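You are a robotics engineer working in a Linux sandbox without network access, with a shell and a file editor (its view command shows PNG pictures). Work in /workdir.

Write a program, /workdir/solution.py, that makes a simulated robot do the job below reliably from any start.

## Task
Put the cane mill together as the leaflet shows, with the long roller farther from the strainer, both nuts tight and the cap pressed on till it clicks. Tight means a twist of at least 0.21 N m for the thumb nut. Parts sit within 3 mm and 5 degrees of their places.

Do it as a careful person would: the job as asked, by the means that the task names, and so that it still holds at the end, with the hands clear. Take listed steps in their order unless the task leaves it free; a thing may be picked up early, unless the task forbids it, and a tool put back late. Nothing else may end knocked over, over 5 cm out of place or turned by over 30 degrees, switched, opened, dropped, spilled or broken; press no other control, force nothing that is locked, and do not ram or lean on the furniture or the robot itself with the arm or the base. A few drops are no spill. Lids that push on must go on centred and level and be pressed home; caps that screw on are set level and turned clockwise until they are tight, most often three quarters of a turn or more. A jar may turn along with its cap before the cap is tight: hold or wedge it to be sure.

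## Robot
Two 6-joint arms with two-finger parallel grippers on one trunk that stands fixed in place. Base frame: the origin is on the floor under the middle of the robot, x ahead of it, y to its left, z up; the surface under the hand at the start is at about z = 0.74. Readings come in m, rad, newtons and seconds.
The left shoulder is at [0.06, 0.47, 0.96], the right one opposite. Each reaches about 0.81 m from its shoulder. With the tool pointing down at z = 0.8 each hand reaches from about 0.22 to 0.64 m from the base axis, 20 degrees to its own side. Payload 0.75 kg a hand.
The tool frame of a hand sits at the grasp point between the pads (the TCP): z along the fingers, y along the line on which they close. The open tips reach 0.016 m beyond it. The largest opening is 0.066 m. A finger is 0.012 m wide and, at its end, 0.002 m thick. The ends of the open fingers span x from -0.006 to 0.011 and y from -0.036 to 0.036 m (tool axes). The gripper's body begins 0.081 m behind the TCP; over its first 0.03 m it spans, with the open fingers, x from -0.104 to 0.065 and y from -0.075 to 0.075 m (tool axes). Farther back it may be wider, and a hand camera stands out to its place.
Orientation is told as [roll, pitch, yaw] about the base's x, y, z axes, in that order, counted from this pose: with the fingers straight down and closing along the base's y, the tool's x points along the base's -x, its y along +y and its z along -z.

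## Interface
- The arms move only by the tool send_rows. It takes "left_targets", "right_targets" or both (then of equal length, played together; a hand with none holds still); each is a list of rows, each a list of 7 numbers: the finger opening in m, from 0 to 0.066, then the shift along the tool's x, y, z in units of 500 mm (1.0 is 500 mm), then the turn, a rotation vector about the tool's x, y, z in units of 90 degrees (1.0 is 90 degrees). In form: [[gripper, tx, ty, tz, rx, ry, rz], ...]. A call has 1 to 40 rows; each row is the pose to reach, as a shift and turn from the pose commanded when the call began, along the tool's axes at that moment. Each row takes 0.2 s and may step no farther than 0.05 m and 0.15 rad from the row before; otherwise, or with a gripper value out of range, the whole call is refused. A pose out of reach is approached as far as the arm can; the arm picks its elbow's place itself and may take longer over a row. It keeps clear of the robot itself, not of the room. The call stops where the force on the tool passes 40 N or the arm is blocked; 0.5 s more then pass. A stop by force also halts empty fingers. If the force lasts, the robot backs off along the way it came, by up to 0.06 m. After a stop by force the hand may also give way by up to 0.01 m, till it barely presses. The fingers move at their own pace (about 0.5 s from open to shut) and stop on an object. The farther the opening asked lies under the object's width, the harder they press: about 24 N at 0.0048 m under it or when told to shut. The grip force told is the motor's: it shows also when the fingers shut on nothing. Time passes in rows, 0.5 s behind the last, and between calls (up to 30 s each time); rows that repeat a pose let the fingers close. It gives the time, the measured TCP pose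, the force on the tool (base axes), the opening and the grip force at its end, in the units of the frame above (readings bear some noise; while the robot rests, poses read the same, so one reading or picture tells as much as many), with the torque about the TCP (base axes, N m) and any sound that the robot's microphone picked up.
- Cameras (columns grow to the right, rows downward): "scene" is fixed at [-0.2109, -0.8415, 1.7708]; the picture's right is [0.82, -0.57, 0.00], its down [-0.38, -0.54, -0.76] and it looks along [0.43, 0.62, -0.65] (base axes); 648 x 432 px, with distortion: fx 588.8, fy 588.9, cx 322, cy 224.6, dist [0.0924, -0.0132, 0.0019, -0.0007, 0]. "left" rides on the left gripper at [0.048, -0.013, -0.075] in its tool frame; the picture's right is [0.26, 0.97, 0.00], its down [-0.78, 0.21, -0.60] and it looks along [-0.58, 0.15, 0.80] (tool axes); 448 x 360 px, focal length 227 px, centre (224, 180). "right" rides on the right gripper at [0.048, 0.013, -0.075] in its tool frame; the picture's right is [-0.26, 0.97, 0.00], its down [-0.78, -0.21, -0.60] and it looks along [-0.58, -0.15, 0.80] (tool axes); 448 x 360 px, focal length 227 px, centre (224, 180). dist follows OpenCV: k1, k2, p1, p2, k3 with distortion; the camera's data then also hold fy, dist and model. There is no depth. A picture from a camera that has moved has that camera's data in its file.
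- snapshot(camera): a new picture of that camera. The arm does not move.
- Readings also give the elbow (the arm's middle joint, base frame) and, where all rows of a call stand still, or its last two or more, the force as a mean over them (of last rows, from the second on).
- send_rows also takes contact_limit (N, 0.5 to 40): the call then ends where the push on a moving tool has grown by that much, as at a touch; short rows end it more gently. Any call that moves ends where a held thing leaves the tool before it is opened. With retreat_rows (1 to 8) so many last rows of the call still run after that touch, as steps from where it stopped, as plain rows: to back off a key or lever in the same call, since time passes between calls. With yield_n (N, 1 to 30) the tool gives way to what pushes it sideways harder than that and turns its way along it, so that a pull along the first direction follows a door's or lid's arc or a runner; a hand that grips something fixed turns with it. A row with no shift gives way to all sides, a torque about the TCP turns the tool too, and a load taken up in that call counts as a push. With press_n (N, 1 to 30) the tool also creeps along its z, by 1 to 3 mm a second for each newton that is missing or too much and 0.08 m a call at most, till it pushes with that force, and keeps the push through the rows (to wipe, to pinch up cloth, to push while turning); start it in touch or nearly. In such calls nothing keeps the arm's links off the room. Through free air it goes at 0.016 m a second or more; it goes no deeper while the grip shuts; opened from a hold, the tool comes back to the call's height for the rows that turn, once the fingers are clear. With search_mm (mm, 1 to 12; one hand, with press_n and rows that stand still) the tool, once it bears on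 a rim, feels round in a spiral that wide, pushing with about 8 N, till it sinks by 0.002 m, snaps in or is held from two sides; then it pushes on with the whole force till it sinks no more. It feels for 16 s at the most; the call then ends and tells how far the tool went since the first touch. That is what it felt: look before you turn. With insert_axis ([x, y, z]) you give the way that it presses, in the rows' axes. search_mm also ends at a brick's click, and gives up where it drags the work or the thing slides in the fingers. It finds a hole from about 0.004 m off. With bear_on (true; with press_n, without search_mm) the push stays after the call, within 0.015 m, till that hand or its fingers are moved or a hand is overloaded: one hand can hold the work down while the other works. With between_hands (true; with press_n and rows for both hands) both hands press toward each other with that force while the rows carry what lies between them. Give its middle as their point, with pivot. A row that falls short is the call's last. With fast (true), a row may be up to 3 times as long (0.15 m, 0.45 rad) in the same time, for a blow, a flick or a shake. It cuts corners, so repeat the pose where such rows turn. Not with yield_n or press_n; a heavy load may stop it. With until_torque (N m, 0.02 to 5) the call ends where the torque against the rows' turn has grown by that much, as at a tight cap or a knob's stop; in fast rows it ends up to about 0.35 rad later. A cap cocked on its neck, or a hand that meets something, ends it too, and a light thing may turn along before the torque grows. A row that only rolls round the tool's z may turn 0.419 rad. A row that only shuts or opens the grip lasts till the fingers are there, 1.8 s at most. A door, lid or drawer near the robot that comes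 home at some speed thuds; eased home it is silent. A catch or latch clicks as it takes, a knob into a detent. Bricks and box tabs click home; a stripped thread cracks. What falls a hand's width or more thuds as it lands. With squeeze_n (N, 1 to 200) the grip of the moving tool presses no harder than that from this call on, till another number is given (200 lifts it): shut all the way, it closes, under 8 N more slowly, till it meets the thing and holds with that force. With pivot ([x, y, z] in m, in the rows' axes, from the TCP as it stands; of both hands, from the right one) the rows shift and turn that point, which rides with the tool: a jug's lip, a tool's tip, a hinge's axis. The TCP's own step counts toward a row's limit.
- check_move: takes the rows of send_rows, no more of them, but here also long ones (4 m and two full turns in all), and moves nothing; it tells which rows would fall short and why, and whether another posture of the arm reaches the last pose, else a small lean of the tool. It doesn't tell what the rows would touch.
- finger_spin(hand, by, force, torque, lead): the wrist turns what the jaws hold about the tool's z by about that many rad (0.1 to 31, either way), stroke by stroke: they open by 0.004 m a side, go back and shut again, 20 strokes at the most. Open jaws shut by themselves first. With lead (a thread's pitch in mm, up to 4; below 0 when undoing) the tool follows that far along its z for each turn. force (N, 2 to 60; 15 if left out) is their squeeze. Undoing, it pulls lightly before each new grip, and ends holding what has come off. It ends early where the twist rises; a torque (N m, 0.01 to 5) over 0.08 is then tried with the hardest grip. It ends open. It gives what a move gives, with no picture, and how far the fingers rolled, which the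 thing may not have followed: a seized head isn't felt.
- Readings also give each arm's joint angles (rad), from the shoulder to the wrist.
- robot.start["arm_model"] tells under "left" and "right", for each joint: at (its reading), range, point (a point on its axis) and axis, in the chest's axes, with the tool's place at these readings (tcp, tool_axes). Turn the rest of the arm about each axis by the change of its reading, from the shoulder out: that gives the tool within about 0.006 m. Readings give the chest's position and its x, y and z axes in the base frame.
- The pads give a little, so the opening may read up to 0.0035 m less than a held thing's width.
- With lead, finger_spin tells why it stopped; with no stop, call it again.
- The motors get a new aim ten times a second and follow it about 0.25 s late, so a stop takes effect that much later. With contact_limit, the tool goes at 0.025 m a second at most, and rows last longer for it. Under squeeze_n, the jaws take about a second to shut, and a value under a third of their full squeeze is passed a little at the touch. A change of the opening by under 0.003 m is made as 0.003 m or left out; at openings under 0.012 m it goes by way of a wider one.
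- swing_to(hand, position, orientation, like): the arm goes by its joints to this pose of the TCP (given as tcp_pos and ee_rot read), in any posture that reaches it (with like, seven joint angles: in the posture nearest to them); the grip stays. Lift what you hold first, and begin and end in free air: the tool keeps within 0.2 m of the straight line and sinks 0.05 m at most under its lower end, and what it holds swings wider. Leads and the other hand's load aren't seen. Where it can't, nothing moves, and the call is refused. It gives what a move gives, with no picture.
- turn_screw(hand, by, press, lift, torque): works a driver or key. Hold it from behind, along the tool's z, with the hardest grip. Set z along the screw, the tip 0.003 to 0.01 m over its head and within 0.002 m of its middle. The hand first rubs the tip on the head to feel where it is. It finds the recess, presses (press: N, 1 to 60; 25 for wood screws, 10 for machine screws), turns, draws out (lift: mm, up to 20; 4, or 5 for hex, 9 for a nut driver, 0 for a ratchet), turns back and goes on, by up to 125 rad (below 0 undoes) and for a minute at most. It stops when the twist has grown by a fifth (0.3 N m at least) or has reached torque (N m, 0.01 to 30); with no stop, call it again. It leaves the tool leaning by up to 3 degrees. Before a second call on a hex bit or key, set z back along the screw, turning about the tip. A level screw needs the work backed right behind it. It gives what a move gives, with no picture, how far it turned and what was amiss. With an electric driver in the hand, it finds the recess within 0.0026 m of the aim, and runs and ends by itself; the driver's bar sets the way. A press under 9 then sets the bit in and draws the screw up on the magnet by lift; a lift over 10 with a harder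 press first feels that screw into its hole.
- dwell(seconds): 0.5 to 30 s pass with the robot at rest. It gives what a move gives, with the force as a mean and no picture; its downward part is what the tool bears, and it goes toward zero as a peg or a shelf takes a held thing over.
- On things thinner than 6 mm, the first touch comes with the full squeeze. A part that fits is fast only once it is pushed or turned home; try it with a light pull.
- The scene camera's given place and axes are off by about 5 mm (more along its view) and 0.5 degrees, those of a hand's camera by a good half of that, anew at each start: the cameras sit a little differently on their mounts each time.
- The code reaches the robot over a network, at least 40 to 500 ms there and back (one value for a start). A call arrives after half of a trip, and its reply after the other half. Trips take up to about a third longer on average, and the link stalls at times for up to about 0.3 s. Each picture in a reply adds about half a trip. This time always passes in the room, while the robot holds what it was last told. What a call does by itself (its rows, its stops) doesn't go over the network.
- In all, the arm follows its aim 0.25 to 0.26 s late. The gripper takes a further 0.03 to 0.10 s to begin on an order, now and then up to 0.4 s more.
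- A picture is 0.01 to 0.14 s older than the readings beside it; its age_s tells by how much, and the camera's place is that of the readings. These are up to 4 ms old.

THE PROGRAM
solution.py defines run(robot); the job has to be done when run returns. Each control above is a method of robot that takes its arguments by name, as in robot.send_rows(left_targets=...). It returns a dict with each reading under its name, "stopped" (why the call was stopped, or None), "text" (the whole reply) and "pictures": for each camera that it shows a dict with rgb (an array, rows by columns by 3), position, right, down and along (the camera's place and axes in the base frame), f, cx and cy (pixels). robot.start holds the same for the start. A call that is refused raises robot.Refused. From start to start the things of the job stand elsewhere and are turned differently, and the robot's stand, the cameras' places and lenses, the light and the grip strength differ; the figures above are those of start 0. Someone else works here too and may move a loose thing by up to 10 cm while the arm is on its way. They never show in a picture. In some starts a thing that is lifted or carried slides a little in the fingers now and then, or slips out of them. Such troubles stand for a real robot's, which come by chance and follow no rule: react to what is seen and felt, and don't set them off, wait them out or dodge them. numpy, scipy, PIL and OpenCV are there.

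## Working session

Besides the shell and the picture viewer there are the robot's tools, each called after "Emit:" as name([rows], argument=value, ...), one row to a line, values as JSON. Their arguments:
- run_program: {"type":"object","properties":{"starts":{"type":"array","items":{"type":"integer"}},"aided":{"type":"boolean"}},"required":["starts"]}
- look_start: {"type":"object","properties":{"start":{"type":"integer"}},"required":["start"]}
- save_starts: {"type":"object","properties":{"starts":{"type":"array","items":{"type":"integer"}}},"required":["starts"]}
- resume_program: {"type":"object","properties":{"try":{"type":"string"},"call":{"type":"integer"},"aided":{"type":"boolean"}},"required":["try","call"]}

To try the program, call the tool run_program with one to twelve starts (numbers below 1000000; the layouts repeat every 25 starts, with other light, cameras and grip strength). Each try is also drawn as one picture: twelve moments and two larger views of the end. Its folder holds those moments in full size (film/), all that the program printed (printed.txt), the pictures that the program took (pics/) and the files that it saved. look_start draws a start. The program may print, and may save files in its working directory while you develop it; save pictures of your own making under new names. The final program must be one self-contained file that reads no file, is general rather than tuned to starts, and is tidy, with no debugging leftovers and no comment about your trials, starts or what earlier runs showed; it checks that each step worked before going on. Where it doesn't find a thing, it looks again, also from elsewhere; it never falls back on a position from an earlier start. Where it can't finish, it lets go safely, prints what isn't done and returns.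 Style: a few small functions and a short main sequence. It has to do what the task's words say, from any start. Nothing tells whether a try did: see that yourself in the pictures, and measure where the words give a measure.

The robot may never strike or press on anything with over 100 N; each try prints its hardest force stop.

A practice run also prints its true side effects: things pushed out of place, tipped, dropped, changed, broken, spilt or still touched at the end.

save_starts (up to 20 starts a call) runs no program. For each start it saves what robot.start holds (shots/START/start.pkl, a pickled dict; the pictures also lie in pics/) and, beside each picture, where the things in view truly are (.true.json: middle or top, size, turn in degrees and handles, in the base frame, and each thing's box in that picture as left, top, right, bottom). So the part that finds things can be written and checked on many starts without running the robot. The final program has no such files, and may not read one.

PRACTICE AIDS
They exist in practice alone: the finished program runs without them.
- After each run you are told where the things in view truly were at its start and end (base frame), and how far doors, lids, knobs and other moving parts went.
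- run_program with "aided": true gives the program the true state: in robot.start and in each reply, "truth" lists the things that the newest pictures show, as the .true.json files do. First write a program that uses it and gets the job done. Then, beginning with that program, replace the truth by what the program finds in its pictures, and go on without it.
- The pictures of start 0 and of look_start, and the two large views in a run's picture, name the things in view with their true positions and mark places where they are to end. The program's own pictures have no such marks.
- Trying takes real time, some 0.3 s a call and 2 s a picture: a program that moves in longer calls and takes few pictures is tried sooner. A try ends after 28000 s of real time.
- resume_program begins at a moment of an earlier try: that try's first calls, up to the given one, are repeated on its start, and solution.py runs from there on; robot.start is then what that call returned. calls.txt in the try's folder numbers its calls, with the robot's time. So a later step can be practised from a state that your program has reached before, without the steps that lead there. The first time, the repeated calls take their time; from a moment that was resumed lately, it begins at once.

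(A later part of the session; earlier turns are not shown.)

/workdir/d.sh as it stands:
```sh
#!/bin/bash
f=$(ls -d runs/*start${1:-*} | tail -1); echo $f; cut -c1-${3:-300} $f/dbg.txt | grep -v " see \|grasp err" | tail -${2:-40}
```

Emit:
run_program(starts=[0,4,6], aided=true)

```text
start 0: the program ran to its end; ended at 206 s after 84 calls; force stops 0; side effects: none; picture: runs/026_start0/film.png
truly, at the start (base frame, m): bronze bush middle [0.279, 0.368, 0.75], turned 166.0 degrees; bronze bush middle [0.26, 0.181, 0.75], turned 149.0 degrees; bronze bush middle [0.309, 0.099, 0.75], turned -133.0 degrees; bronze bush middle [0.314, -0.17, 0.75], turned 37.0 degrees; juice strainer middle [0.602, 0.102, 0.76], turned 83.0 degrees; feed guide middle [0.264, -0.047, 0.78], turned -53.0 degrees; long roller middle [0.364, 0.448, 0.818], turned 58.0 degrees; mill gear middle [0.473, -0.22, 0.751], turned 153.0 degrees; short roller middle [0.476, 0.466, 0.804], turned -76.0 degrees; mill gear middle [0.312, -0.312, 0.751], turned -151.0 degrees; mill bridge middle [0.447, 0.295, 0.745], turned -90.0 degrees; mill crank middle [0.483, -0.418, 0.769], turned -38.0 degrees; thumb nut middle [0.35, 0.249, 0.748], turned -100.0 degrees; thumb nut middle [0.598, -0.006, 0.748], turned -81.0 degrees; shaft cap middle [0.482, -0.304, 0.748], turned 124.0 degrees; cane mill base middle [0.452, 0.0, 0.82], turned -90.0 degrees
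truly, at the end (base frame, m): bronze bush middle [0.502, -0.071, 0.793], turned 60.0 degrees; bronze bush middle [0.26, 0.181, 0.75], turned 149.0 degrees; bronze bush middle [0.47, 0.028, 0.797], turned 178.0 degrees; bronze bush middle [0.314, -0.17, 0.75], turned 37.0 degrees; juice strainer middle [0.602, 0.102, 0.76], turned 83.0 degrees; feed guide middle [0.264, -0.047, 0.78], turned -53.0 degrees; long roller middle [0.364, 0.448, 0.818], turned 58.0 degrees; mill gear middle [0.473, -0.22, 0.751], turned 153.0 degrees; short roller middle [0.476, 0.466, 0.804], turned -76.0 degrees; mill gear middle [0.312, -0.312, 0.751], turned -151.0 degrees; mill bridge middle [0.447, 0.295, 0.745], turned -90.0 degrees; mill crank middle [0.483, -0.418, 0.769], turned -38.0 degrees; thumb nut middle [0.35, 0.249, 0.748], turned -100.0 degrees; shaft cap middle [0.482, -0.304, 0.748], turned 124.0 degrees; cane mill base middle [0.452, 0.0, 0.82], turned -90.0 degrees; roller holder middle [0.53, 0.275, 0.752], turned -90.0 degrees
04 * self.arm.outward(T)), terrain, self.shape)
    ~~~~~~~~~~~~~~~~^^^^^^^^^^^^^^^^^^^^^^^^^^^^^^^^^^^^^^^^^^^^^^^^^^^^^^^^^^^^^^^^^^^^^^^
  File "solution.py", line 935, in travel
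    arm.follow(descent, OPEN if load is None else None)
    ~~~~~~~~~~^^^^^^^^^^^^^^^^^^^^^^^^^^^^^^^^^^^^^^^^^
  File "solution.py", line 650, in follow
    raise Setback(self.reply["stopped"])
<run_path>.Setback: stopped in row 9 (left hand): the held thing left the tool; the commanded pose is now the measured one

calls 84 real s 171 cpu 7

start 4: the program ran to its end; ended at 198 s after 95 calls; force stops 0; side effects: none; picture: runs/026_start4/film.png
truly, at the start (base frame, m): bronze bush middle [0.317, 0.341, 0.75], turned 76.0 degrees; bronze bush middle [0.253, 0.279, 0.75], turned -90.0 degrees; bronze bush middle [0.562, -0.16, 0.75], turned -128.0 degrees; bronze bush middle [0.42, -0.213, 0.75], turned -6.0 degrees; juice strainer middle [0.307, -0.262, 0.76], turned 177.0 degrees; feed guide middle [0.304, 0.128, 0.78], turned -166.0 degrees; long roller middle [0.324, 0.274, 0.818], turned 180.0 degrees; mill gear middle [0.628, -0.01, 0.751], turned 165.0 degrees; short roller middle [0.362, 0.43, 0.804], turned -6.0 degrees; mill gear middle [0.523, -0.439, 0.751], turned -78.0 degrees; mill bridge middle [0.394, 0.258, 0.745], turned -93.0 degrees; mill crank middle [0.499, -0.284, 0.769], turned 84.0 degrees; thumb nut middle [0.263, 0.023, 0.748], turned 54.0 degrees; thumb nut middle [0.655, -0.246, 0.748], turned 3.0 degrees; shaft cap middle [0.4, -0.264, 0.748], turned 20.0 degrees; cane mill base middle [0.452, 0.0, 0.82], turned -90.0 degrees
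truly, at the end (base frame, m): bronze bush middle [0.317, 0.341, 0.75], turned 76.0 degrees; bronze bush middle [0.253, 0.279, 0.75], turned -90.0 degrees; bronze bush middle [0.47, 0.027, 0.797], turned -151.0 degrees; bronze bush middle [0.42, -0.213, 0.75], turned -6.0 degrees; juice strainer middle [0.307, -0.262, 0.76], turned 177.0 degrees; feed guide middle [0.304, 0.128, 0.78], turned -166.0 degrees; long roller middle [0.324, 0.274, 0.818], turned 180.0 degrees; short roller middle [0.362, 0.43, 0.804], turned -6.0 degrees; mill gear middle [0.523, -0.439, 0.751], turned -78.0 degrees; mill bridge middle [0.394, 0.258, 0.745], turned -93.0 degrees; mill crank middle [0.499, -0.284, 0.769], turned 84.0 degrees; thumb nut middle [0.655, -0.246, 0.748], turned 3.0 degrees; shaft cap middle [0.4, -0.264, 0.748], turned 20.0 degrees; roller holder middle [0.53, 0.275, 0.752], turned -90.0 degrees; cane mill base middle [0.452, 0.0, 0.82], turned -90.0 degrees
Traceback (most recent call last):
  File "solution.py", line 1222, in run
    try: experiment(r)
         ~~~~~~~~~~^^^
  File "solution.py", line 1301, in experiment
    job = fetch(c, seat, turns_of(k, c.mill @ seat.place)); job.approach(); arm, part = job.hold.arm, job.hold.part
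                                                            ^^^^^^^^^^^^
AttributeError: 'NoneType' object has no attribute 'approach'

calls 95 real s 153 cpu 7

start 6: the program ran to its end; ended at 1243 s after 476 calls; force stops 0; side effects: none; picture: runs/026_start6/film.png
truly, at the start (base frame, m): bronze bush middle [0.288, 0.362, 0.75], turned -58.0 degrees; bronze bush middle [0.305, 0.135, 0.75], turned -12.0 degrees; bronze bush middle [0.315, -0.167, 0.75], turned -12.0 degrees; bronze bush middle [0.363, -0.34, 0.75], turned -178.0 degrees; juice strainer middle [0.375, -0.161, 0.76], turned 98.0 degrees; feed guide middle [0.286, 0.017, 0.78], turned -120.0 degrees; long roller middle [0.307, 0.265, 0.818], turned 86.0 degrees; mill gear middle [0.491, -0.328, 0.751], turned -159.0 degrees; short roller middle [0.379, 0.266, 0.804], turned -88.0 degrees; mill gear middle [0.53, -0.193, 0.751], turned 51.0 degrees; mill bridge middle [0.447, 0.247, 0.745], turned -93.0 degrees; mill crank middle [0.617, -0.01, 0.769], turned -106.0 degrees; thumb nut middle [0.646, 0.227, 0.748], turned -1.0 degrees; thumb nut middle [0.386, -0.277, 0.748], turned -133.0 degrees; shaft cap middle [0.263, -0.149, 0.748], turned 111.0 degrees; cane mill base middle [0.452, 0.0, 0.82], turned -90.0 degrees
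truly, at the end (base frame, m): bronze bush middle [0.47, 0.027, 0.885], turned 42.0 degrees; bronze bush middle [0.47, -0.027, 0.888], turned 56.0 degrees; juice strainer middle [0.424, -0.071, 0.792], turned 30.0 degrees; feed guide middle [0.421, 0.0, 0.824], turned -89.0 degrees; long roller middle [0.47, 0.027, 0.868], turned -42.0 degrees; mill gear middle [0.491, -0.328, 0.751], turned -159.0 degrees; short roller middle [0.47, -0.027, 0.854], turned 32.0 degrees; mill bridge middle [0.47, 0.0, 0.881], turned 90.0 degrees; mill crank middle [0.617, -0.01, 0.769], turned -106.0 degrees; thumb nut middle [0.646, 0.227, 0.748], turned -1.0 degrees; thumb nut middle [0.386, -0.277, 0.748], turned -133.0 degrees; cane mill base middle [0.452, 0.0, 0.82], turned -90.0 degrees; leaflet middle [0.791, -0.148, 0.873], turned -97.0 degrees; roller holder middle [0.53, 0.275, 0.752], turned -90.0 degrees
calls 476 real s 1957 cpu 28
```

```bash
cd /workdir; ./d.sh 0 14 200; ./d.sh 4 100 200 | grep -v "^[0-9]*  centre\|mill\|travel" | tail -22; grep -c . runs/026_start6/dbg.txt; grep "=====\|placed\|TRUTH\|leant\|setback\|wide\|hand\|STOP" runs/026_start6/dbg.txt | cut -c1-130 | tail -60
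```

```text
runs/026_start0
                                                            ~~~~~~~~~~~~^^
  File "solution.py", line 1124, in approach
    hold.hover(gate + 0.012)
    ~~~~~~~~~~^^^^^^^^^^^^^^
  File "solution.py", line 1053, in hover
    self.cell.travel(self.arm, moved(T, -0.004 * self.arm.outward(T)), terrain, self.shape)
    ~~~~~~~~~~~~~~~~^^^^^^^^^^^^^^^^^^^^^^^^^^^^^^^^^^^^^^^^^^^^^^^^^^^^^^^^^^^^^^^^^^^^^^^
  File "solution.py", line 935, in travel
    arm.follow(descent, OPEN if load is None else None)
    ~~~~~~~~~~^^^^^^^^^^^^^^^^^^^^^^^^^^^^^^^^^^^^^^^^^
  File "solution.py", line 650, in follow
    raise Setback(self.reply["stopped"])
<run_path>.Setback: stopped in row 9 (left hand): the held thing left the tool; the commanded pose is now the measured one

45  hand [-0.8 -2.3  0.1 12.5  0.6 -5.9] f 0.82 w 31.1
45  goal merit 1.00
54  sink 9.0 [[-1.6, -0.9, 6.2]] [  1.7   5.  -21.7]
60   lean 13 [-0.31, -1.24, 18.24] 
61  leant [ 0.7 -0.   5.4] [-2.6  0.2 -0.6]
63  placed [-0.2 -0.7  0.   4.9  5.2  2.9] f 0.79 0.72
63   TRUTH [0.47, 0.027, 0.797] -151.0 1 [0.787, 0.806]
63 #ck step
63 ===== 1 bush left [ 1.   0.9 28. ] w 0.0315
74 setback the fingers missed the bush
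75 ===== 1 bush left [ 1.   0.9 28. ] w 0.0315
84 setback the fingers missed the bush
85 ===== 1 bush left [ 1.   0.9 28. ] w 0.0315
94 setback the fingers missed the bush
95 Traceback (most recent call last):
  File "solution.py", line 1222, in run
    try: experiment(r)
         ~~~~~~~~~~^^^
  File "solution.py", line 1301, in experiment
                                                            ^^^^^^^^^^^^
AttributeError: 'NoneType' object has no attribute 'approach'

232
36 ===== 0 bush right [ 1.   0.9 28. ] w 0.0315
45  hand [ 0.2  2.   0.2 -2.9  1.3  0.8] f 0.77 w 30.1
67  leant [ 2.  -0.1  7.5] [-2.  -1.4 -0.9]
69  placed [-0.3  0.3  0.3 -9.1  3.4 15. ] f 0.74 0.70
69   TRUTH [0.47, 0.027, 0.797] 8.0 1 [0.787, 0.806]
69 ===== 1 bush left [ 1.   0.9 28. ] w 0.0315
83  hand [ 0.2 -1.1 -0.3  1.3 -5.2 -1.1] f 0.85 w 30.9
102  leant [0.2 0.3 4.7] [-2.9  0.1 -1.1]
104  placed [-0.3  0.4 -0.3  2.3 -1.9  4.3] f 0.79 0.70
104   TRUTH [0.47, -0.027, 0.797] 0.0 0 [0.787, 0.806]
104 ===== 2 strainer right [ 1.  1. 10.] w 0.012
127  placed [-0.3  1.   1.3 -4.3 14.8 17.6] f 0.64 0.64
127   TRUTH [0.424, -0.071, 0.792] 30.0 0 [0.772, 0.812]
127 ===== 3 short roller left [ 1.  1. 28.] w 0.0475
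154  placed [-0.6  0.1 -0.6 -0.2  2.2 -4.4] f 0.79 0.67
154   TRUTH [0.47, -0.027, 0.854] 30.0 0 [0.79, 0.917]
154 ===== 4 long roller left [ 1.  1. 20.] w 0.0156
178  hand [ -3.1  -1.6   0.9   8.9 -35.8 -18.5] f 0.57 w 15.4
188   wide 0.51 -> 0.62
188  hand [ -8.7   1.9   2.4  -3.2 -98.8  55.9] f 0.62 w 15.4
199  placed [  0.5  -0.6  -1.1  -6.2   9.6 -20.9] f 0.63 0.62
199   TRUTH [0.47, 0.027, 0.868] -44.0 0 [0.79, 0.945]
199 ===== 5 guide left [ 1.  1. 70.] w 0.052000000000000005
204 setback the guide is not where it was
205 ===== 5 guide left [ 1.  1. 70.] w 0.052000000000000005
230  placed [  0.4  -0.9   1.2 -31.8 -45.6 -74.3] f 0.67 0.84
230   TRUTH [0.421, 0.0, 0.824] -89.0 0 [0.784, 0.864]
230 ===== 6 bridge left [ 0.   0.8 28. ] w 0.048
290  placed [-0.1 -1.7 -1.5  8.3 42.1  4.8] f 0.56 0.82
290   TRUTH [0.471, -0.001, 0.881] 90.0 0 [0.876, 0.887]
290 ===== 7 bush left [ 1.   0.9 20. ] w 0.0315
330  hand [  0.3  -0.1  -1.4   3.8 -39.2  -1.1] f 0.61 w 30.4
391  leant [2.8 0.9 7.3] [-3.3  0.5 -0.7]
393  placed [ -0.3   0.5   1.    1.1 -11.1   3.1] f 0.57 0.75
393   TRUTH [0.47, 0.027, 0.886] 42.0 0 [0.876, 0.895]
393 ===== 8 bush right [ 1.   0.9 20. ] w 0.0315
407  hand [ 1.  -1.8 -0.2 11.2 -9.9 -4.2] f 0.85 w 30.9
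424  hand [ 1.  -0.  -0.5  2.  77.1 -1.3] f 0.83 w 30.7
441  hand [ -0.3   0.   -0.3  -2.5 -20.8   2.1] f 0.73 w 30.7
447  hand [ -1.    0.1  -0.2  -2.  -69.2   0.3] f 0.71 w 30.4
474  leant [-0.3 -1.1  5. ] [-3.5  0.4  1.2]
476  placed [ 0.  -0.6  3.3 42.2 16.  -8.4] f 0.69 0.75
476   TRUTH [0.47, -0.027, 0.888] 56.0 4 [0.877, 0.899]
```

```bash
cd /workdir; ls; wc -l src/*.py dev/*.py; cat build.py; cat d.sh
```

```text
build.py
d.sh
dev
lay.py
lay2.py
pics
plot.py
runs
shots
solution.py
src
start0
v
    94 src/a_geom.py
    94 src/b_shape.py
    54 src/c_parts.py
   132 src/d_fit.py
   109 src/e_kin.py
    89 src/e_room.py
   181 src/f_arm.py
    88 src/g_plan.py
    46 src/h_calib.py
    72 src/i_cell.py
   126 src/k_hold.py
    94 src/m_steps.py
    49 dev/aid.py
    18 dev/an1.py
    15 dev/an2.py
    29 dev/an3.py
    10 dev/an4.py
    13 dev/an5.py
    21 dev/ba.py
    48 dev/cal.py
     1 dev/cal0.py
    13 dev/cal2.py
    35 dev/cal3.py
    28 dev/cbase.py
    17 dev/cbase2.py
   132 dev/cell0.py
   176 dev/cell1.py
    27 dev/cfing.py
    21 dev/cfing2.py
    18 dev/cgrip.py
    23 dev/cgrip2.py
     7 dev/close.py
    46 dev/cparts.py
    16 dev/cparts2.py
    13 dev/fine.py
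    22 dev/fine2.py
    14 dev/fm.py
    13 dev/fm2.py
   127 dev/gba.py
    18 dev/goalside.py
    16 dev/layouts.py
    16 dev/lean1.py
    17 dev/lying.py
    18 dev/mont.py
     9 dev/path.py
    22 dev/play.py
    43 dev/rec.py
    13 dev/slips.py
     4 dev/src.py
    17 dev/stiff.py
     9 dev/tilt.py
     6 dev/tpl.py
    19 dev/tplan.py
    12 dev/vw.py
    17 dev/world.py
    16 dev/x10.py
    23 dev/x11.py
    18 dev/x12.py
    10 dev/x13.py
    18 dev/x2.py
    36 dev/x3.py
    36 dev/x4.py
    35 dev/x5.py
    14 dev/x6.py
    20 dev/x7.py
    15 dev/x8.py
     4 dev/x9.py
    83 dev/xlib.py
  2715 total
import sys,glob
args=[a for a in sys.argv[1:] if a!='--final']
text=''.join(open(f).read() for f in sorted(glob.glob('/workdir/src/*.py')))
if '--final' in sys.argv: text=''.join(l for l in text.splitlines(True) if not l.rstrip().endswith('# dbg'))
for n in args: text+='\n\n'+open(f'/workdir/dev/{n}.py').read()
compile(text,'solution.py','exec')
open('/workdir/solution.py','w').write(text)
#!/bin/bash
f=$(ls -d runs/*start${1:-*} | tail -1); echo $f; cut -c1-${3:-300} $f/dbg.txt | grep -v " see \|grasp err" | tail -${2:-40}
```

```bash
cd /workdir; cat src/a_geom.py src/b_shape.py src/c_parts.py
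```

```text
import functools
import itertools

import cv2
import numpy as np
from scipy.spatial.transform import Rotation


class Setback(Exception):
    """A step did not go as meant."""


# ---------------------------------------------------------------- poses
# Poses are 4 x 4 matrices; lengths are in metres unless a name or a comment says mm.

MM = 1e-3
TABLE_Z = 0.74
UP = np.array([0.0, 0.0, 1.0])
FINGERS_DOWN = np.diag([-1.0, 1.0, -1.0])


def rot(vector):
    return cv2.Rodrigues(np.asarray(vector, float))[0]


def about(axis, angles):
    """Rotations about the x, y or z axis."""
    R = np.tile(np.eye(3), np.shape(angles) + (1, 1))
    i, j = (axis + 1) % 3, (axis + 2) % 3
    R[..., i, i] = R[..., j, j] = np.cos(angles)
    R[..., j, i], R[..., i, j] = np.sin(angles), -np.sin(angles)
    return R


def rotvec(matrix):
    return Rotation.from_matrix(matrix[:3, :3]).as_rotvec()


def pose(position=(0, 0, 0), rotation=None, yaw=0.0):
    T = np.eye(4)
    T[:3, :3] = rot(UP * yaw) if rotation is None else rotation
    T[:3, 3] = position
    return T


def inverse(T):
    return pose(-T[:3, :3].T @ T[:3, 3], T[:3, :3].T)


def apply(T, points):
    return np.asarray(points, float) @ T[:3, :3].T + T[:3, 3]


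def moved(T, shift=(0, 0, 0), turn=(0, 0, 0)):
    """T shifted, and turned about its own origin, along the world's axes."""
    return pose(T[:3, 3] + shift, rot(turn) @ T[:3, :3])


def difference(A, B):
    """The shift and turn that bring pose B to pose A."""
    return np.r_[A[:3, 3] - B[:3, 3], rotvec(A[:3, :3] @ B[:3, :3].T)]


def raised(T, height):
    T = T.copy()
    T[..., 2, 3] += height
    return T


def aimed(heading, tilt):
    """The tool's axes when it leans by tilt toward the heading and its fingers close level."""
    return about(2, heading) @ about(1, -tilt) @ FINGERS_DOWN


def unit(v):
    return v / np.maximum(np.linalg.norm(v, axis=-1, keepdims=True), 1e-12)


def shortest_turn(a, b):
    return unit(np.cross(a, b)) * np.arccos(np.clip(a @ b, -1, 1))


def wrap(angle, period=2 * np.pi):
    return (angle + period / 2) % period - period / 2


def yaw_of(T):
    return np.arctan2(T[1, 0] - T[0, 1], T[0, 0] + T[1, 1])


def tilt_of(T):
    return np.arccos(np.clip(T[2, 2], -1, 1))


# ---------------------------------------------------------------- shapes

class Shape:
    """Edges, each with the normals of the two faces that meet there, and convex solids."""
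    PLANES = 14

    def __init__(self, edges=None, solids=None):
        self.edges = np.zeros((0, 4, 3)) if edges is None else edges
        self.solids = np.zeros((0, self.PLANES, 4)) if solids is None else solids

    def __add__(self, other):
        return Shape(np.r_[self.edges, other.edges], np.r_[self.solids, other.solids])

    def at(self, T):
        edges = self.edges @ T[:3, :3].T
        edges[:, :2] += T[:3, 3]
        return Shape(edges, self.solids @ inverse(T))

    def shifted(self, x=0, y=0, z=0):
        return self.at(pose(np.array([x, y, z]) * MM))

    def blind(self):
        """The same solids without edges: they hide things but are not looked for."""
        return Shape(solids=self.solids)


def polygon(n, phase=0.0):
    angles = phase + 2 * np.pi * np.arange(n) / n
    return np.c_[np.cos(angles), np.sin(angles)]


def rectangle(x0, x1, y0, y1):
    return np.array([[x0, y0], [x1, y0], [x1, y1], [x0, y1]], float)


def faces(outline, levels):
    rings = np.array([np.c_[outline * scale, np.full(len(outline), z)] for scale, z in levels]) * MM
    along = np.roll(rings, -1, 1) - rings
    return rings, unit(np.cross(along[:-1] + along[1:], rings[1:] - rings[:-1]))


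def loft(outline, levels, solid=True):
    """An outline (mm) drawn at each (scale, height), from the bottom up."""
    rings, sides = faces(outline, levels)
    lid = np.tile(UP, (1, len(outline), 1))
    normals = np.r_[-lid, sides, lid]
    around = np.stack([rings, np.roll(rings, -1, 1), normals[:-1], normals[1:]], 2)
    upward = np.stack([rings[:-1], rings[1:], np.roll(sides, 1, 1), sides], 2)
    shape = Shape(np.r_[around.reshape(-1, 4, 3), upward.reshape(-1, 4, 3)])
    if solid:
        rings, sides = faces(outline[::max(1, len(outline) // 12)], levels)
        for low, high, side in zip(rings[:-1], rings[1:], sides):
            if high[0, 2] > low[0, 2]:
                planes = np.r_[np.c_[side, -np.sum(side * low, 1)], [[0, 0, -1, low[0, 2]], [0, 0, 1, -high[0, 2]]]]
                shape += Shape(solids=np.resize(planes, (1, Shape.PLANES, 4)))
    return shape


def turned(*levels):
    """A body of revolution from (radius, height) pairs."""
    return loft(polygon(36), levels)


def block(x0, x1, y0, y1, z0, z1):
    return loft(rectangle(x0, x1, y0, y1), [(1, z0), (1, z1)])


def mouth(outline, z):
    """The rim of a hole in a face that looks up."""
    ring = np.c_[outline, np.full(len(outline), z)] * MM
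    up = np.tile(UP, (len(ring), 1))
    return Shape(np.stack([ring, np.roll(ring, -1, 0), up, -up], 1))


def bore(radius, z):
    return mouth(polygon(24) * radius, z)


def hidden(solids, eye, points, margin=0.0007):
    """Whether a solid stands between the eye and each point."""
    covered = np.zeros(len(points), bool)
    rays = (points - eye).astype(np.float32)
    end = 1 - margin / np.linalg.norm(rays, axis=1)
    for planes in solids.astype(np.float32):
        gap = (planes[:, :3] @ eye.astype(np.float32) + planes[:, 3] + 0.0002)[:, None]
        rate = planes[:, :3] @ rays.T
        with np.errstate(divide="ignore", invalid="ignore"):
            t = -gap / rate
        enter = np.where(rate < 0, t, 0).max(0)
        leave = np.minimum(np.where(rate >= 0, t, 1).min(0), end)
        covered |= enter < leave
    return covered


# ---------------------------------------------------------------- the mill and its parts (mm)

def square(half):
    return rectangle(-half, half, -half, half)


def star(n, radii, phases):
    angles = (np.arange(n)[:, None] + phases) * 2 * np.pi / n
    return np.c_[(radii * np.cos(angles)).ravel(), (radii * np.sin(angles)).ravel()]


def pair(shape, y):
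    return shape.shifted(y=y) + shape.shifted(y=-y)


def toward_robot(shape, y, z):
    return shape.at(pose([0, y * MM, z * MM], rot([0, -np.pi / 2, 0])))


def roller_shape(square_end):
    return (turned((7.0, 0), (7.8, 1), (7.8, 17.1), (23.7, 17.1), (23.7, 77.3), (22.6, 82.2),
                   (7.8, 82.2), (7.8, 106.7))
            + loft(square(5.1), [(1, 106.7), (1, square_end)]))


SEAT_Y, POST_Y, DECK = 27, 92.1, 43.4
TRAY = rectangle(-74.5, 57.8, -115.2, 115.2)
BASE = (loft(TRAY, [(1, 4.6), (1, 38.4)]) + loft(TRAY, [(1, 38.4), (1, DECK)]).blind()
        + loft(TRAY, [(1, 38.4), (1, 48.7)], solid=False)
        + (block(-74.5, -72.5, -115.2, 115.2, DECK, 48.7) + block(55.8, 57.8, -115.2, 115.2, DECK, 48.7)
           + pair(block(-74.5, 57.8, -1, 1, DECK, 48.7), 114.2)).blind()
        + bore(16.9, DECK).shifted(-46.2, -71.9) + toward_robot(turned((4.7, 74.5), (4.7, 96.2)), -71.9, 29.6)
        + pair(turned((19, DECK), (19, 57.7)) + bore(13.4, 57.7), SEAT_Y)
        + pair(turned((2.8, DECK), (2.8, 56.5), (1.4, 58.5)).shifted(-51), 27)
        + pair(turned((8.9, DECK), (8.9, 135.8), (3.8, 135.8), (3.8, 159.8), (2.8, 160.8)), POST_Y))
SHAPES = {
    "bush": (turned((10, 0), (11.7, 2), (11.7, 10.7), (15.7, 10.7), (15.7, 17.8), (15.4, 18.5), (15, 19))
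             + bore(8.8, 19)),
    "strainer": (turned((13.8, 0), (16.7, 11.8), (20.5, 11.8), (20.5, 14.3)) + bore(14.7, 14.3)
                 + turned((6, 25.9), (6, 38.6), (5, 39.6))),
    "long roller": roller_shape(144.7) + turned((2.5, 144.7), (2.5, 155.2)),
    "short roller": roller_shape(127.3),
    "guide": (block(-13, 17.1, -36.9, 36.9, 0, 5.2) + block(13.4, 17.1, -25.8, 25.8, 5.2, 79.5)
              + pair(bore(3.6, 5.2), 27) + toward_robot(turned((16.8, -13.4), (20.2, 3)), 0, 54.3)),
    "bridge": block(-23.9, 23.9, -109.7, 109.7, 0, 10.6) + pair(bore(11.7, 10.6), 26.9) + pair(bore(4.6, 10.6), 91.9),
    "nut": (loft(star(10, [14.4, 15.2], [0, 0.5]), [(1, 5.2), (1, 15)], solid=False)
            + turned((14.4, 0), (14.4, 15)).blind() + bore(4.1, 15)),
    "gear": (loft(star(12, [21.5, 30.3, 30.3, 21.5], [-0.32, -0.094, 0.094, 0.32]), [(1, 0), (1, 9)], solid=False)
             + turned((22, 0), (22, 9)).blind() + turned((13.1, 9), (13.1, 20.7)) + mouth(square(5.8), 20.7)),
    "crank": (turned((13.2, 0), (13.2, 15.7)) + mouth(square(5.6), 15.7) + block(12, 113, -8.3, 8.3, 0, 7.4)
              + turned((6.6, 7.4), (10.6, 10.1), (10.6, 50.2), (6.9, 57.3)).shifted(106.9)),
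    "cap": turned((12.2, 0), (12.2, 14), (10.4, 15.2)),
}
```

```bash
cd /workdir; cat src/d_fit.py src/e_kin.py src/e_room.py
```

```text
# ---------------------------------------------------------------- fitting shapes to pictures

class View:
    """A picture, the pose of its camera and what is known to block its sight."""

    def __init__(self, picture, camera, mask=None):
        self.rgb, self.camera = picture["rgb"], camera
        self.focal = np.array([picture["f"], picture.get("fy", picture["f"])])
        self.centre = np.array([picture["cx"], picture["cy"]]) - 0.5
        if "dist" in picture:
            K = np.array([[self.focal[0], 0, self.centre[0]], [0, self.focal[1], self.centre[1]], [0, 0, 1]])
            self.rgb = cv2.undistort(self.rgb, K, np.asarray(picture["dist"], float))
        self.mask = np.zeros(self.rgb.shape[:2], bool) if mask is None else mask
        smooth = cv2.GaussianBlur(self.rgb.astype(np.float32), (0, 0), 0.7)
        colour = smooth @ np.array([[0.33, 0.8, 0.4], [0.34, -0.8, 0.4], [0.33, 0, -0.8]], np.float32)
        gain = 1 / (25 + 0.5 * cv2.GaussianBlur(colour[..., 0], (0, 0), 6))[..., None]
        self.slopes = [cv2.Sobel(colour, -1, dx, 1 - dx, scale=1 / 8) * gain for dx in (1, 0)]

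    @property
    def eye(self):
        return self.camera[:3, 3]

    def project(self, points):
        local = (points - self.eye) @ self.camera[:3, :3]
        depth = np.maximum(local[..., 2:], 1e-3)
        return local[..., :2] / depth * self.focal + self.centre

    def cast(self, pixels, height):
        """Where the rays through these pixels meet a level plane."""
        flat = (np.asarray(pixels, float) - self.centre) / self.focal
        rays = np.concatenate([flat, np.ones_like(flat[..., :1])], -1) @ self.camera[:3, :3].T
        return self.eye + rays * ((height - self.eye[2]) / np.minimum(rays[..., 2:], -1e-3))

    def shows(self, pixels, border=2):
        size = np.array(self.mask.shape[::-1])
        index = np.clip(np.rint(pixels), 0, size - 1).astype(int)
        return np.all((pixels >= border) & (pixels < size - 1 - border), -1) & ~self.mask[index[..., 1], index[..., 0]]

    def contrast(self, pixels, normals):
        """The strength of an edge across the normals, at rows of pixels."""
        pixels = pixels.astype(np.float32)
        dx, dy = (cv2.remap(s, pixels[..., 0], pixels[..., 1], cv2.INTER_LINEAR) for s in self.slopes)
        across = np.linalg.norm(dx * normals[:, None, :1] + dy * normals[:, None, 1:], axis=-1)
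        along = np.linalg.norm(dy * normals[:, None, :1] - dx * normals[:, None, 1:], axis=-1)
        return np.maximum(across - 0.6 * along, 0)


def outline(shape, view, others=None, spacing=3.0):
    """Points on the edges that the camera can see, their normals in the picture and their edges' numbers."""
    a, b, first, second = shape.edges.transpose(1, 0, 2)
    sight = view.eye - (a + b) / 2
    front = [np.sum(n * sight, 1) > 0 for n in (first, second)]
    sharp = np.sum(first * second, 1) < 0.75
    ahead = np.maximum((a - view.eye) @ view.camera[:3, 2], (b - view.eye) @ view.camera[:3, 2]) > 0.03
    drawn = np.flatnonzero(ahead & ((front[0] != front[1]) | (sharp & front[0])))
    lengths = np.minimum(np.linalg.norm(view.project(b[drawn]) - view.project(a[drawn]), axis=1), 600)
    ends = np.cumsum(lengths)
    marks = np.arange(spacing / 2, ends[-1] if len(ends) else 0, spacing)
    which = np.searchsorted(ends, marks)
    edge = drawn[which]
    points = b[edge] + (a[edge] - b[edge]) * ((ends[which] - marks) / lengths[which])[:, None]
    keep = view.shows(view.project(points)) & ((points - view.eye) @ view.camera[:3, 2] > 0.03)
    points, edge = points[keep], edge[keep]
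    keep = ~hidden(shape.solids if others is None else np.r_[shape.solids, others.solids], view.eye, points)
    points, edge = points[keep], edge[keep]
    step = unit(view.project(points + 1e-4 * unit(b[edge] - a[edge])) - view.project(points))
    return points, step[:, ::-1] * [1, -1], edge


def edge_peaks(view, pixels, normals, reach):
    """The places and strengths of the edges along each normal."""
    steps = np.arange(-reach - 1, reach + 1.1, 0.5)
    rows = pixels[:, None] + normals[:, None] * steps[:, None]
    strength = view.contrast(rows, normals)
    left, mid, right = strength[:, :-2], strength[:, 1:-1], strength[:, 2:]
    peak = (mid > left) & (mid >= right) & (mid > 0.012) & view.shows(rows[:, 1:-1], 1)
    places = steps[1:-1] + 0.25 * (left - right) / np.minimum(left - 2 * mid + right, -1e-9)
    return np.where(peak, places, 0), np.where(peak, mid / (mid + 0.04), 0)


def best_shift(view, pixels, normals, reach):
    """The shift in the picture that lays an outline best on its edges."""
    pick = slice(None, None, max(1, len(pixels) // 160))
    steps = np.arange(-reach, reach + 0.1, 1.5)
    shifts = np.stack(np.meshgrid(steps, steps), -1).reshape(-1, 2)
    strength = view.contrast(pixels[pick, None] + shifts, normals[pick])
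    score = np.mean(strength / (strength + 0.05), 0)
    return shifts[np.argmax(score * (1 - 0.1 * np.sum(shifts ** 2, 1) / reach ** 2))]


def pixel_jacobian(view, points, origin):
    """How the points' pixels move with a shift and a turn about the origin."""
    local = (points - view.eye) @ view.camera[:3, :3]
    axes = view.camera[:3, :3].T
    shift = (axes[:2] - (local[:, :2] / local[:, 2:])[..., None] * axes[2]) * (view.focal / local[:, 2:])[..., None]
    return np.concatenate([shift, np.cross((points - origin)[:, None], shift)], -1)


def fit(shape, guess, views, doubt, others=None, search=0, reaches=(5, 3, 2)):
    """The pose near the guess at which a shape's edges lie on those in the views.

    doubt holds the guess's standard errors (shift, turn), or their covariance. Also gives the
    share of the outline that was found and the number of outline points in sight.
    """
    doubt = np.asarray(doubt, float)
    prior = np.linalg.inv(doubt if doubt.ndim == 2 else np.diag(doubt ** 2))
    T, found, count = guess, 0.0, 0
    for reach in reaches:
        rows = []
        for view in views:
            points, normals, _ = outline(shape.at(T), view, others)
            if len(points) >= 8:
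                pixels = view.project(points)
                shift = best_shift(view, pixels, normals, search) if search else np.zeros(2)
                places, weights = edge_peaks(view, pixels + shift, normals, reach)
                J = np.einsum("ni,nij->nj", normals, pixel_jacobian(view, points, T[:3, 3]))
                rows.append((J, places + (normals @ shift)[:, None], weights, normals @ shift))
        if not rows:
            return T, 0.0, 0
        J, places, weights, expected = (np.concatenate(column) for column in zip(*rows))
        index, offset = np.arange(len(J)), difference(guess, T)
        for width in np.geomspace(0.7 * reach, max(0.2 * reach, 0.7), 6):
            likely = weights * np.exp(-0.5 * ((places - expected[:, None]) / width) ** 2)
            best = likely.argmax(1)
            weighted = J.T * likely[index, best] * 0.5
            step = np.linalg.solve(weighted @ J + prior, weighted @ places[index, best] + prior @ offset)
            expected = J @ step
        T, search = moved(T, step[:3], step[3:]), 0
        found, count = np.mean(np.max(weights * (np.abs(places - expected[:, None]) < 1.0), 1)), len(J)
    return T, found, count


# ---------------------------------------------------------------- an arm's geometry

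JOINTS = [0, 1, 3, 4, 5, 6]
JOINT_AXES = np.array([UP, [0, 1, 0], [0, 1, 0], UP, [0, 1, 0], UP])


def camera_pose(picture):
    axes = np.array([picture["right"], picture["down"], picture["along"]]).T
    return pose(picture["position"], Rotation.from_matrix(axes).as_matrix())


def tool_pose(reply, side):
    return pose(reply[side + "_tcp_pos"], Rotation.from_euler("xyz", reply[side + "_ee_rot"]).as_matrix() @ FINGERS_DOWN)


class Linkage:
    """An arm's links, with the errors of its joint readings and of its camera's mount.

    Angles are counted from the arm standing straight up, the same way round for both arms.
    """

    def __init__(self, start, side):
        model = start["arm_model"][side]
        self.side = side
        axes, points = unit(np.array(model["axis"])[JOINTS]), np.array(model["point"])[JOINTS]
        T, upright, directions = np.eye(4), [], []
        for axis, point, angle in zip(axes, points, np.array(model["at"])[JOINTS]):
            upright.append(apply(T, point))
            directions.append(T[:3, :3] @ axis)
            T = T @ pose(point, rot(-angle * axis)) @ pose(-point)
        self.signs = np.sign(np.sum(directions * JOINT_AXES, 1))
        self.limits = np.sort(np.array(model["range"])[JOINTS] * self.signs[:, None], 1)
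        self.shoulder = upright[1] + start["chest position"]
        self.upper = (upright[2] - upright[1]) * [1, 0, 1]
        self.fore = upright[4][2] - upright[2][2]
        self.hand = apply(T, model["tcp"])[2] - upright[4][2]
        self.given_mount = inverse(tool_pose(start, side)) @ camera_pose(start["pictures"][side])
        self.mount = self.given_mount
        self.errors = np.zeros(10)

    def angles(self, reply):
        return self.sharpened(np.array(reply[self.side + "_joint angles"])[JOINTS] * self.signs, tool_pose(reply, self.side))

    def sharpened(self, q, told):
        """The joint readings as a told tool pose implies them; it bears less noise than they do."""
        implied = self.backward(told)
        return implied if np.abs(implied - q).max() < 0.05 else q

    def frames(self, q):
        T, out = np.eye(4), []
        for link, axis, angle in zip((self.shoulder, 0 * UP, self.upper, self.fore * UP, 0 * UP, 0 * UP), JOINT_AXES, q):
            T = T @ pose(link, rot(axis * angle))
            out.append(T)
        return out + [T @ pose(self.hand * UP)]

    def forward(self, q):
        return self.frames(q)[-1]

    def backward(self, T):
        """The angles, elbow up and wrist bent down, for one tool pose or many; NaN out of reach."""
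        x, y, z = np.moveaxis(T[..., :3, 3] - self.hand * T[..., :3, 2] - self.shoulder, -1, 0)
        span, upper = np.sqrt(x * x + y * y + z * z), np.linalg.norm(self.upper)
        cosine = (span ** 2 - upper ** 2 - self.fore ** 2) / (2 * upper * self.fore)
        bend, offset = np.arccos(np.where(abs(cosine) < 1, cosine, np.nan)), np.arctan2(self.upper[0], self.upper[2])
        waist = np.arctan2(y, x)
        lift = np.arccos(z / span) - np.arctan2(self.fore * np.sin(bend), upper + self.fore * np.cos(bend))
        R = np.swapaxes(about(2, waist) @ about(1, lift + bend), -1, -2) @ T[..., :3, :3]
        return np.stack([waist, lift - offset, bend + offset, np.arctan2(R[..., 1, 2], R[..., 0, 2]),
                         np.arccos(np.clip(R[..., 2, 2], -1, 1)), np.arctan2(R[..., 2, 1], -R[..., 2, 0])], -1)

    def ease(self, q):
        """How far a posture is from the joints' ends and from a straight elbow or wrist: 1 is far, 0 is there."""
        ends = np.minimum(q - self.limits[:, 0], self.limits[:, 1] - q).min(-1)
        return np.nan_to_num(np.minimum.reduce([(ends - 0.1) / 0.2, (q[..., 2] - 0.36) / 0.5, (q[..., 4] - 0.12) / 0.35]), nan=-1)

    def jacobian(self, q, point=(0, 0, 0)):
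        """The shift of a point that rides with the tool, and the tool's turn, for a turn of each joint."""
        frames = np.array(self.frames(q))
        axes = np.einsum("nij,nj->ni", frames[:6, :3, :3], JOINT_AXES)
        return np.c_[np.cross(axes, apply(frames[-1], point) - frames[:6, :3, 3]), axes].T

    def loads(self, q):
        """The lever (m) of the hand's weight about each joint."""
        return -self.jacobian(q, (0, 0, -0.1))[2]

    def misreading(self, q, errors=None):
        errors = self.errors if errors is None else errors
        return errors[:6] + np.r_[0, errors[6:], 0] * self.loads(q)

    def true_pose(self, q, errors=None):
        return self.forward(q + self.misreading(q, errors))

    def readings_for(self, T):
        """What the joints read when the tool is truly at T."""
        q = self.backward(T)
        if np.isnan(q).any():
            raise Setback("a pose is out of reach")
        return q - self.misreading(q - self.errors[:6])

    def outward(self, T):
        return unit((T[:3, 3] - self.shoulder) * [1, 1, 0])

    def levelled(self, q, up):
        """These readings with the wrist turned so that a direction of the tool points up, where the wrist allows."""
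        wrist = self.true_pose(q) @ pose(-self.hand * UP)
        level = self.backward(moved(wrist, turn=shortest_turn(wrist[:3, :3] @ up, UP)) @ pose(self.hand * UP)) - self.misreading(q)
        return level if level[4] > 0.1 and np.abs(level - q).max() < 1.3 and np.abs(level).max() < 3.05 else q




# ---------------------------------------------------------------- the gripper and the room around it (mm)

FINGER = np.array([[16, -1.2, 8.8, 0, 1.4], [0, -7.5, 12.2, 1, 8.5], [-20, -15, 16.5, 3, 18],
                   [-32, -20, 20, 4.5, 23], [-44, -25, 29, 6, 28], [-70, -22, 22, 6, 28]])


def box_points(low, high, spacing, radius):
    axes = [np.linspace(a, b, int(np.ceil((b - a) / spacing)) + 1) for a, b in zip(low, high)]
    points = np.stack(np.meshgrid(*axes), -1).reshape(-1, 3)
    points = points[np.any((points == low) | (points == high), 1)]
    return np.c_[points, np.full(len(points), radius)]


def finger_balls(z, spacing, radius):
    _, x0, x1, y0, y1 = (np.interp(-z, -FINGER[:, 0], column) for column in FINGER.T)
    balls = box_points([x0, y0, z], [x1, y1, z], spacing, radius)
    return balls[(balls[:, 0] == x0) | (balls[:, 0] == x1) | (balls[:, 1] == y0) | (balls[:, 1] == y1)]


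FINGER_BALLS = np.concatenate([finger_balls(z, 6, 0) for z in (11, 5, -1, -8)]
                              + [finger_balls(z, 10, 1.5) for z in (-16, -24, -32, -40, -48, -58)]) * MM
BODY_BALLS = np.concatenate([
    box_points([-15, -70, -94], [17, 70, -76], 14, 9), box_points([-98, -13, -120], [-30, 13, -95], 14, 13),
    box_points([30, -3, -80], [40, 3, -78], 10, 6), box_points([49, -14, -82], [57, 14, -77], 9, 11),
    [[0, 0, z, 38] for z in range(-110, -211, -20)]]) * MM


def gripper_balls(opening):
    """Balls (x, y, z, radius) that cover the gripper but for the very tips."""
    finger = FINGER_BALLS + [0, opening / 2, 0, 0]
    return np.r_[finger, finger * [1, -1, 1, 1], BODY_BALLS]


def finger_mask(view, opening):
    mask = np.zeros(view.mask.shape, np.uint8)
    corners = FINGER[:, [[1, 3, 0], [1, 4, 0], [2, 3, 0], [2, 4, 0]]] * MM + [0, opening / 2, 0]
    for side in (1, -1):
        pixels = np.rint(view.project(corners * [1, side, 1])).astype(np.int32)
        for low, high in zip(pixels, pixels[1:]):
            cv2.fillConvexPoly(mask, cv2.convexHull(np.r_[low, high]), 1)
    return cv2.dilate(mask, np.ones((5, 5), np.uint8)) > 0


def edge_points(shape, count=1):
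    a, b = shape.edges[:, :1], shape.edges[:, 1:2]
    return (a + (b - a) * (np.arange(count) / count)[:, None]).reshape(-1, 3)


class Terrain:
    """The heights of what stands on the table. A way that is free at its foot is free all the way up."""
    CELL, CORNER, SIZE = 0.0015, np.array([0.0, -0.8]), np.array([660, 1066])
    RINGS = np.array([0, 1, 2, 3, 4, 6, 8, 11, 15, 20, 26, 33, 42])

    def __init__(self, shapes):
        heights = np.full(self.SIZE, TABLE_Z, np.float32)
        for shape in shapes:
            self.stamp(heights, shape)
        layers = []
        for ring in range(self.RINGS[-1] + 1):
            if ring in self.RINGS:
                layers.append(heights)
            heights = cv2.dilate(heights, cv2.getStructuringElement(cv2.MORPH_RECT if ring % 2 else cv2.MORPH_CROSS, (3, 3)))
        self.layers = np.stack(layers, -1)

    def cells(self, points):
        return np.clip(np.rint((points[..., :2] - self.CORNER) / self.CELL), 0, self.SIZE - 1).astype(int)

    def stamp(self, heights, shape):
        points = edge_points(shape, 6)
        cells = self.cells(points)
        np.maximum.at(heights, tuple(cells.T), points[:, 2])
        (i0, j0), (i1, j1) = cells.min(0), cells.max(0) + 1
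        grid = np.stack(np.mgrid[i0:i1, j0:j1], -1) * self.CELL + self.CORNER
        for planes in shape.solids:
            slope = np.where(abs(planes[:, 2]) < 1e-6, 1e-6, planes[:, 2])
            levels = (self.CELL / 2 - grid @ planes[:, :2].T - planes[:, 3]) / slope
            top, bottom = levels[..., slope > 0].min(-1), levels[..., slope < 0].max(-1)
            heights[i0:i1, j0:j1] = np.maximum(heights[i0:i1, j0:j1], np.where(top > bottom, top - self.CELL / 2, 0))

    def clearance(self, tools, balls):
        """The least gap (m) between the terrain and the balls, for each tool pose."""
        points = np.einsum("nij,bj->nbi", tools[:, :3, :3], balls[:, :3], optimize=True) + tools[:, None, :3, 3]
        cells = self.cells(points)
        above = points[..., 2:].astype(np.float32) - self.layers[cells[..., 0], cells[..., 1]]
        beside = (np.r_[0, self.RINGS[:-1] + 0.5] * self.CELL).astype(np.float32)
        gaps = np.sqrt((np.maximum(above, 0) ** 2 + beside ** 2).min(-1)) + np.minimum(above[..., 0], 0)
        return (gaps - balls[:, 3]).min(-1)
```

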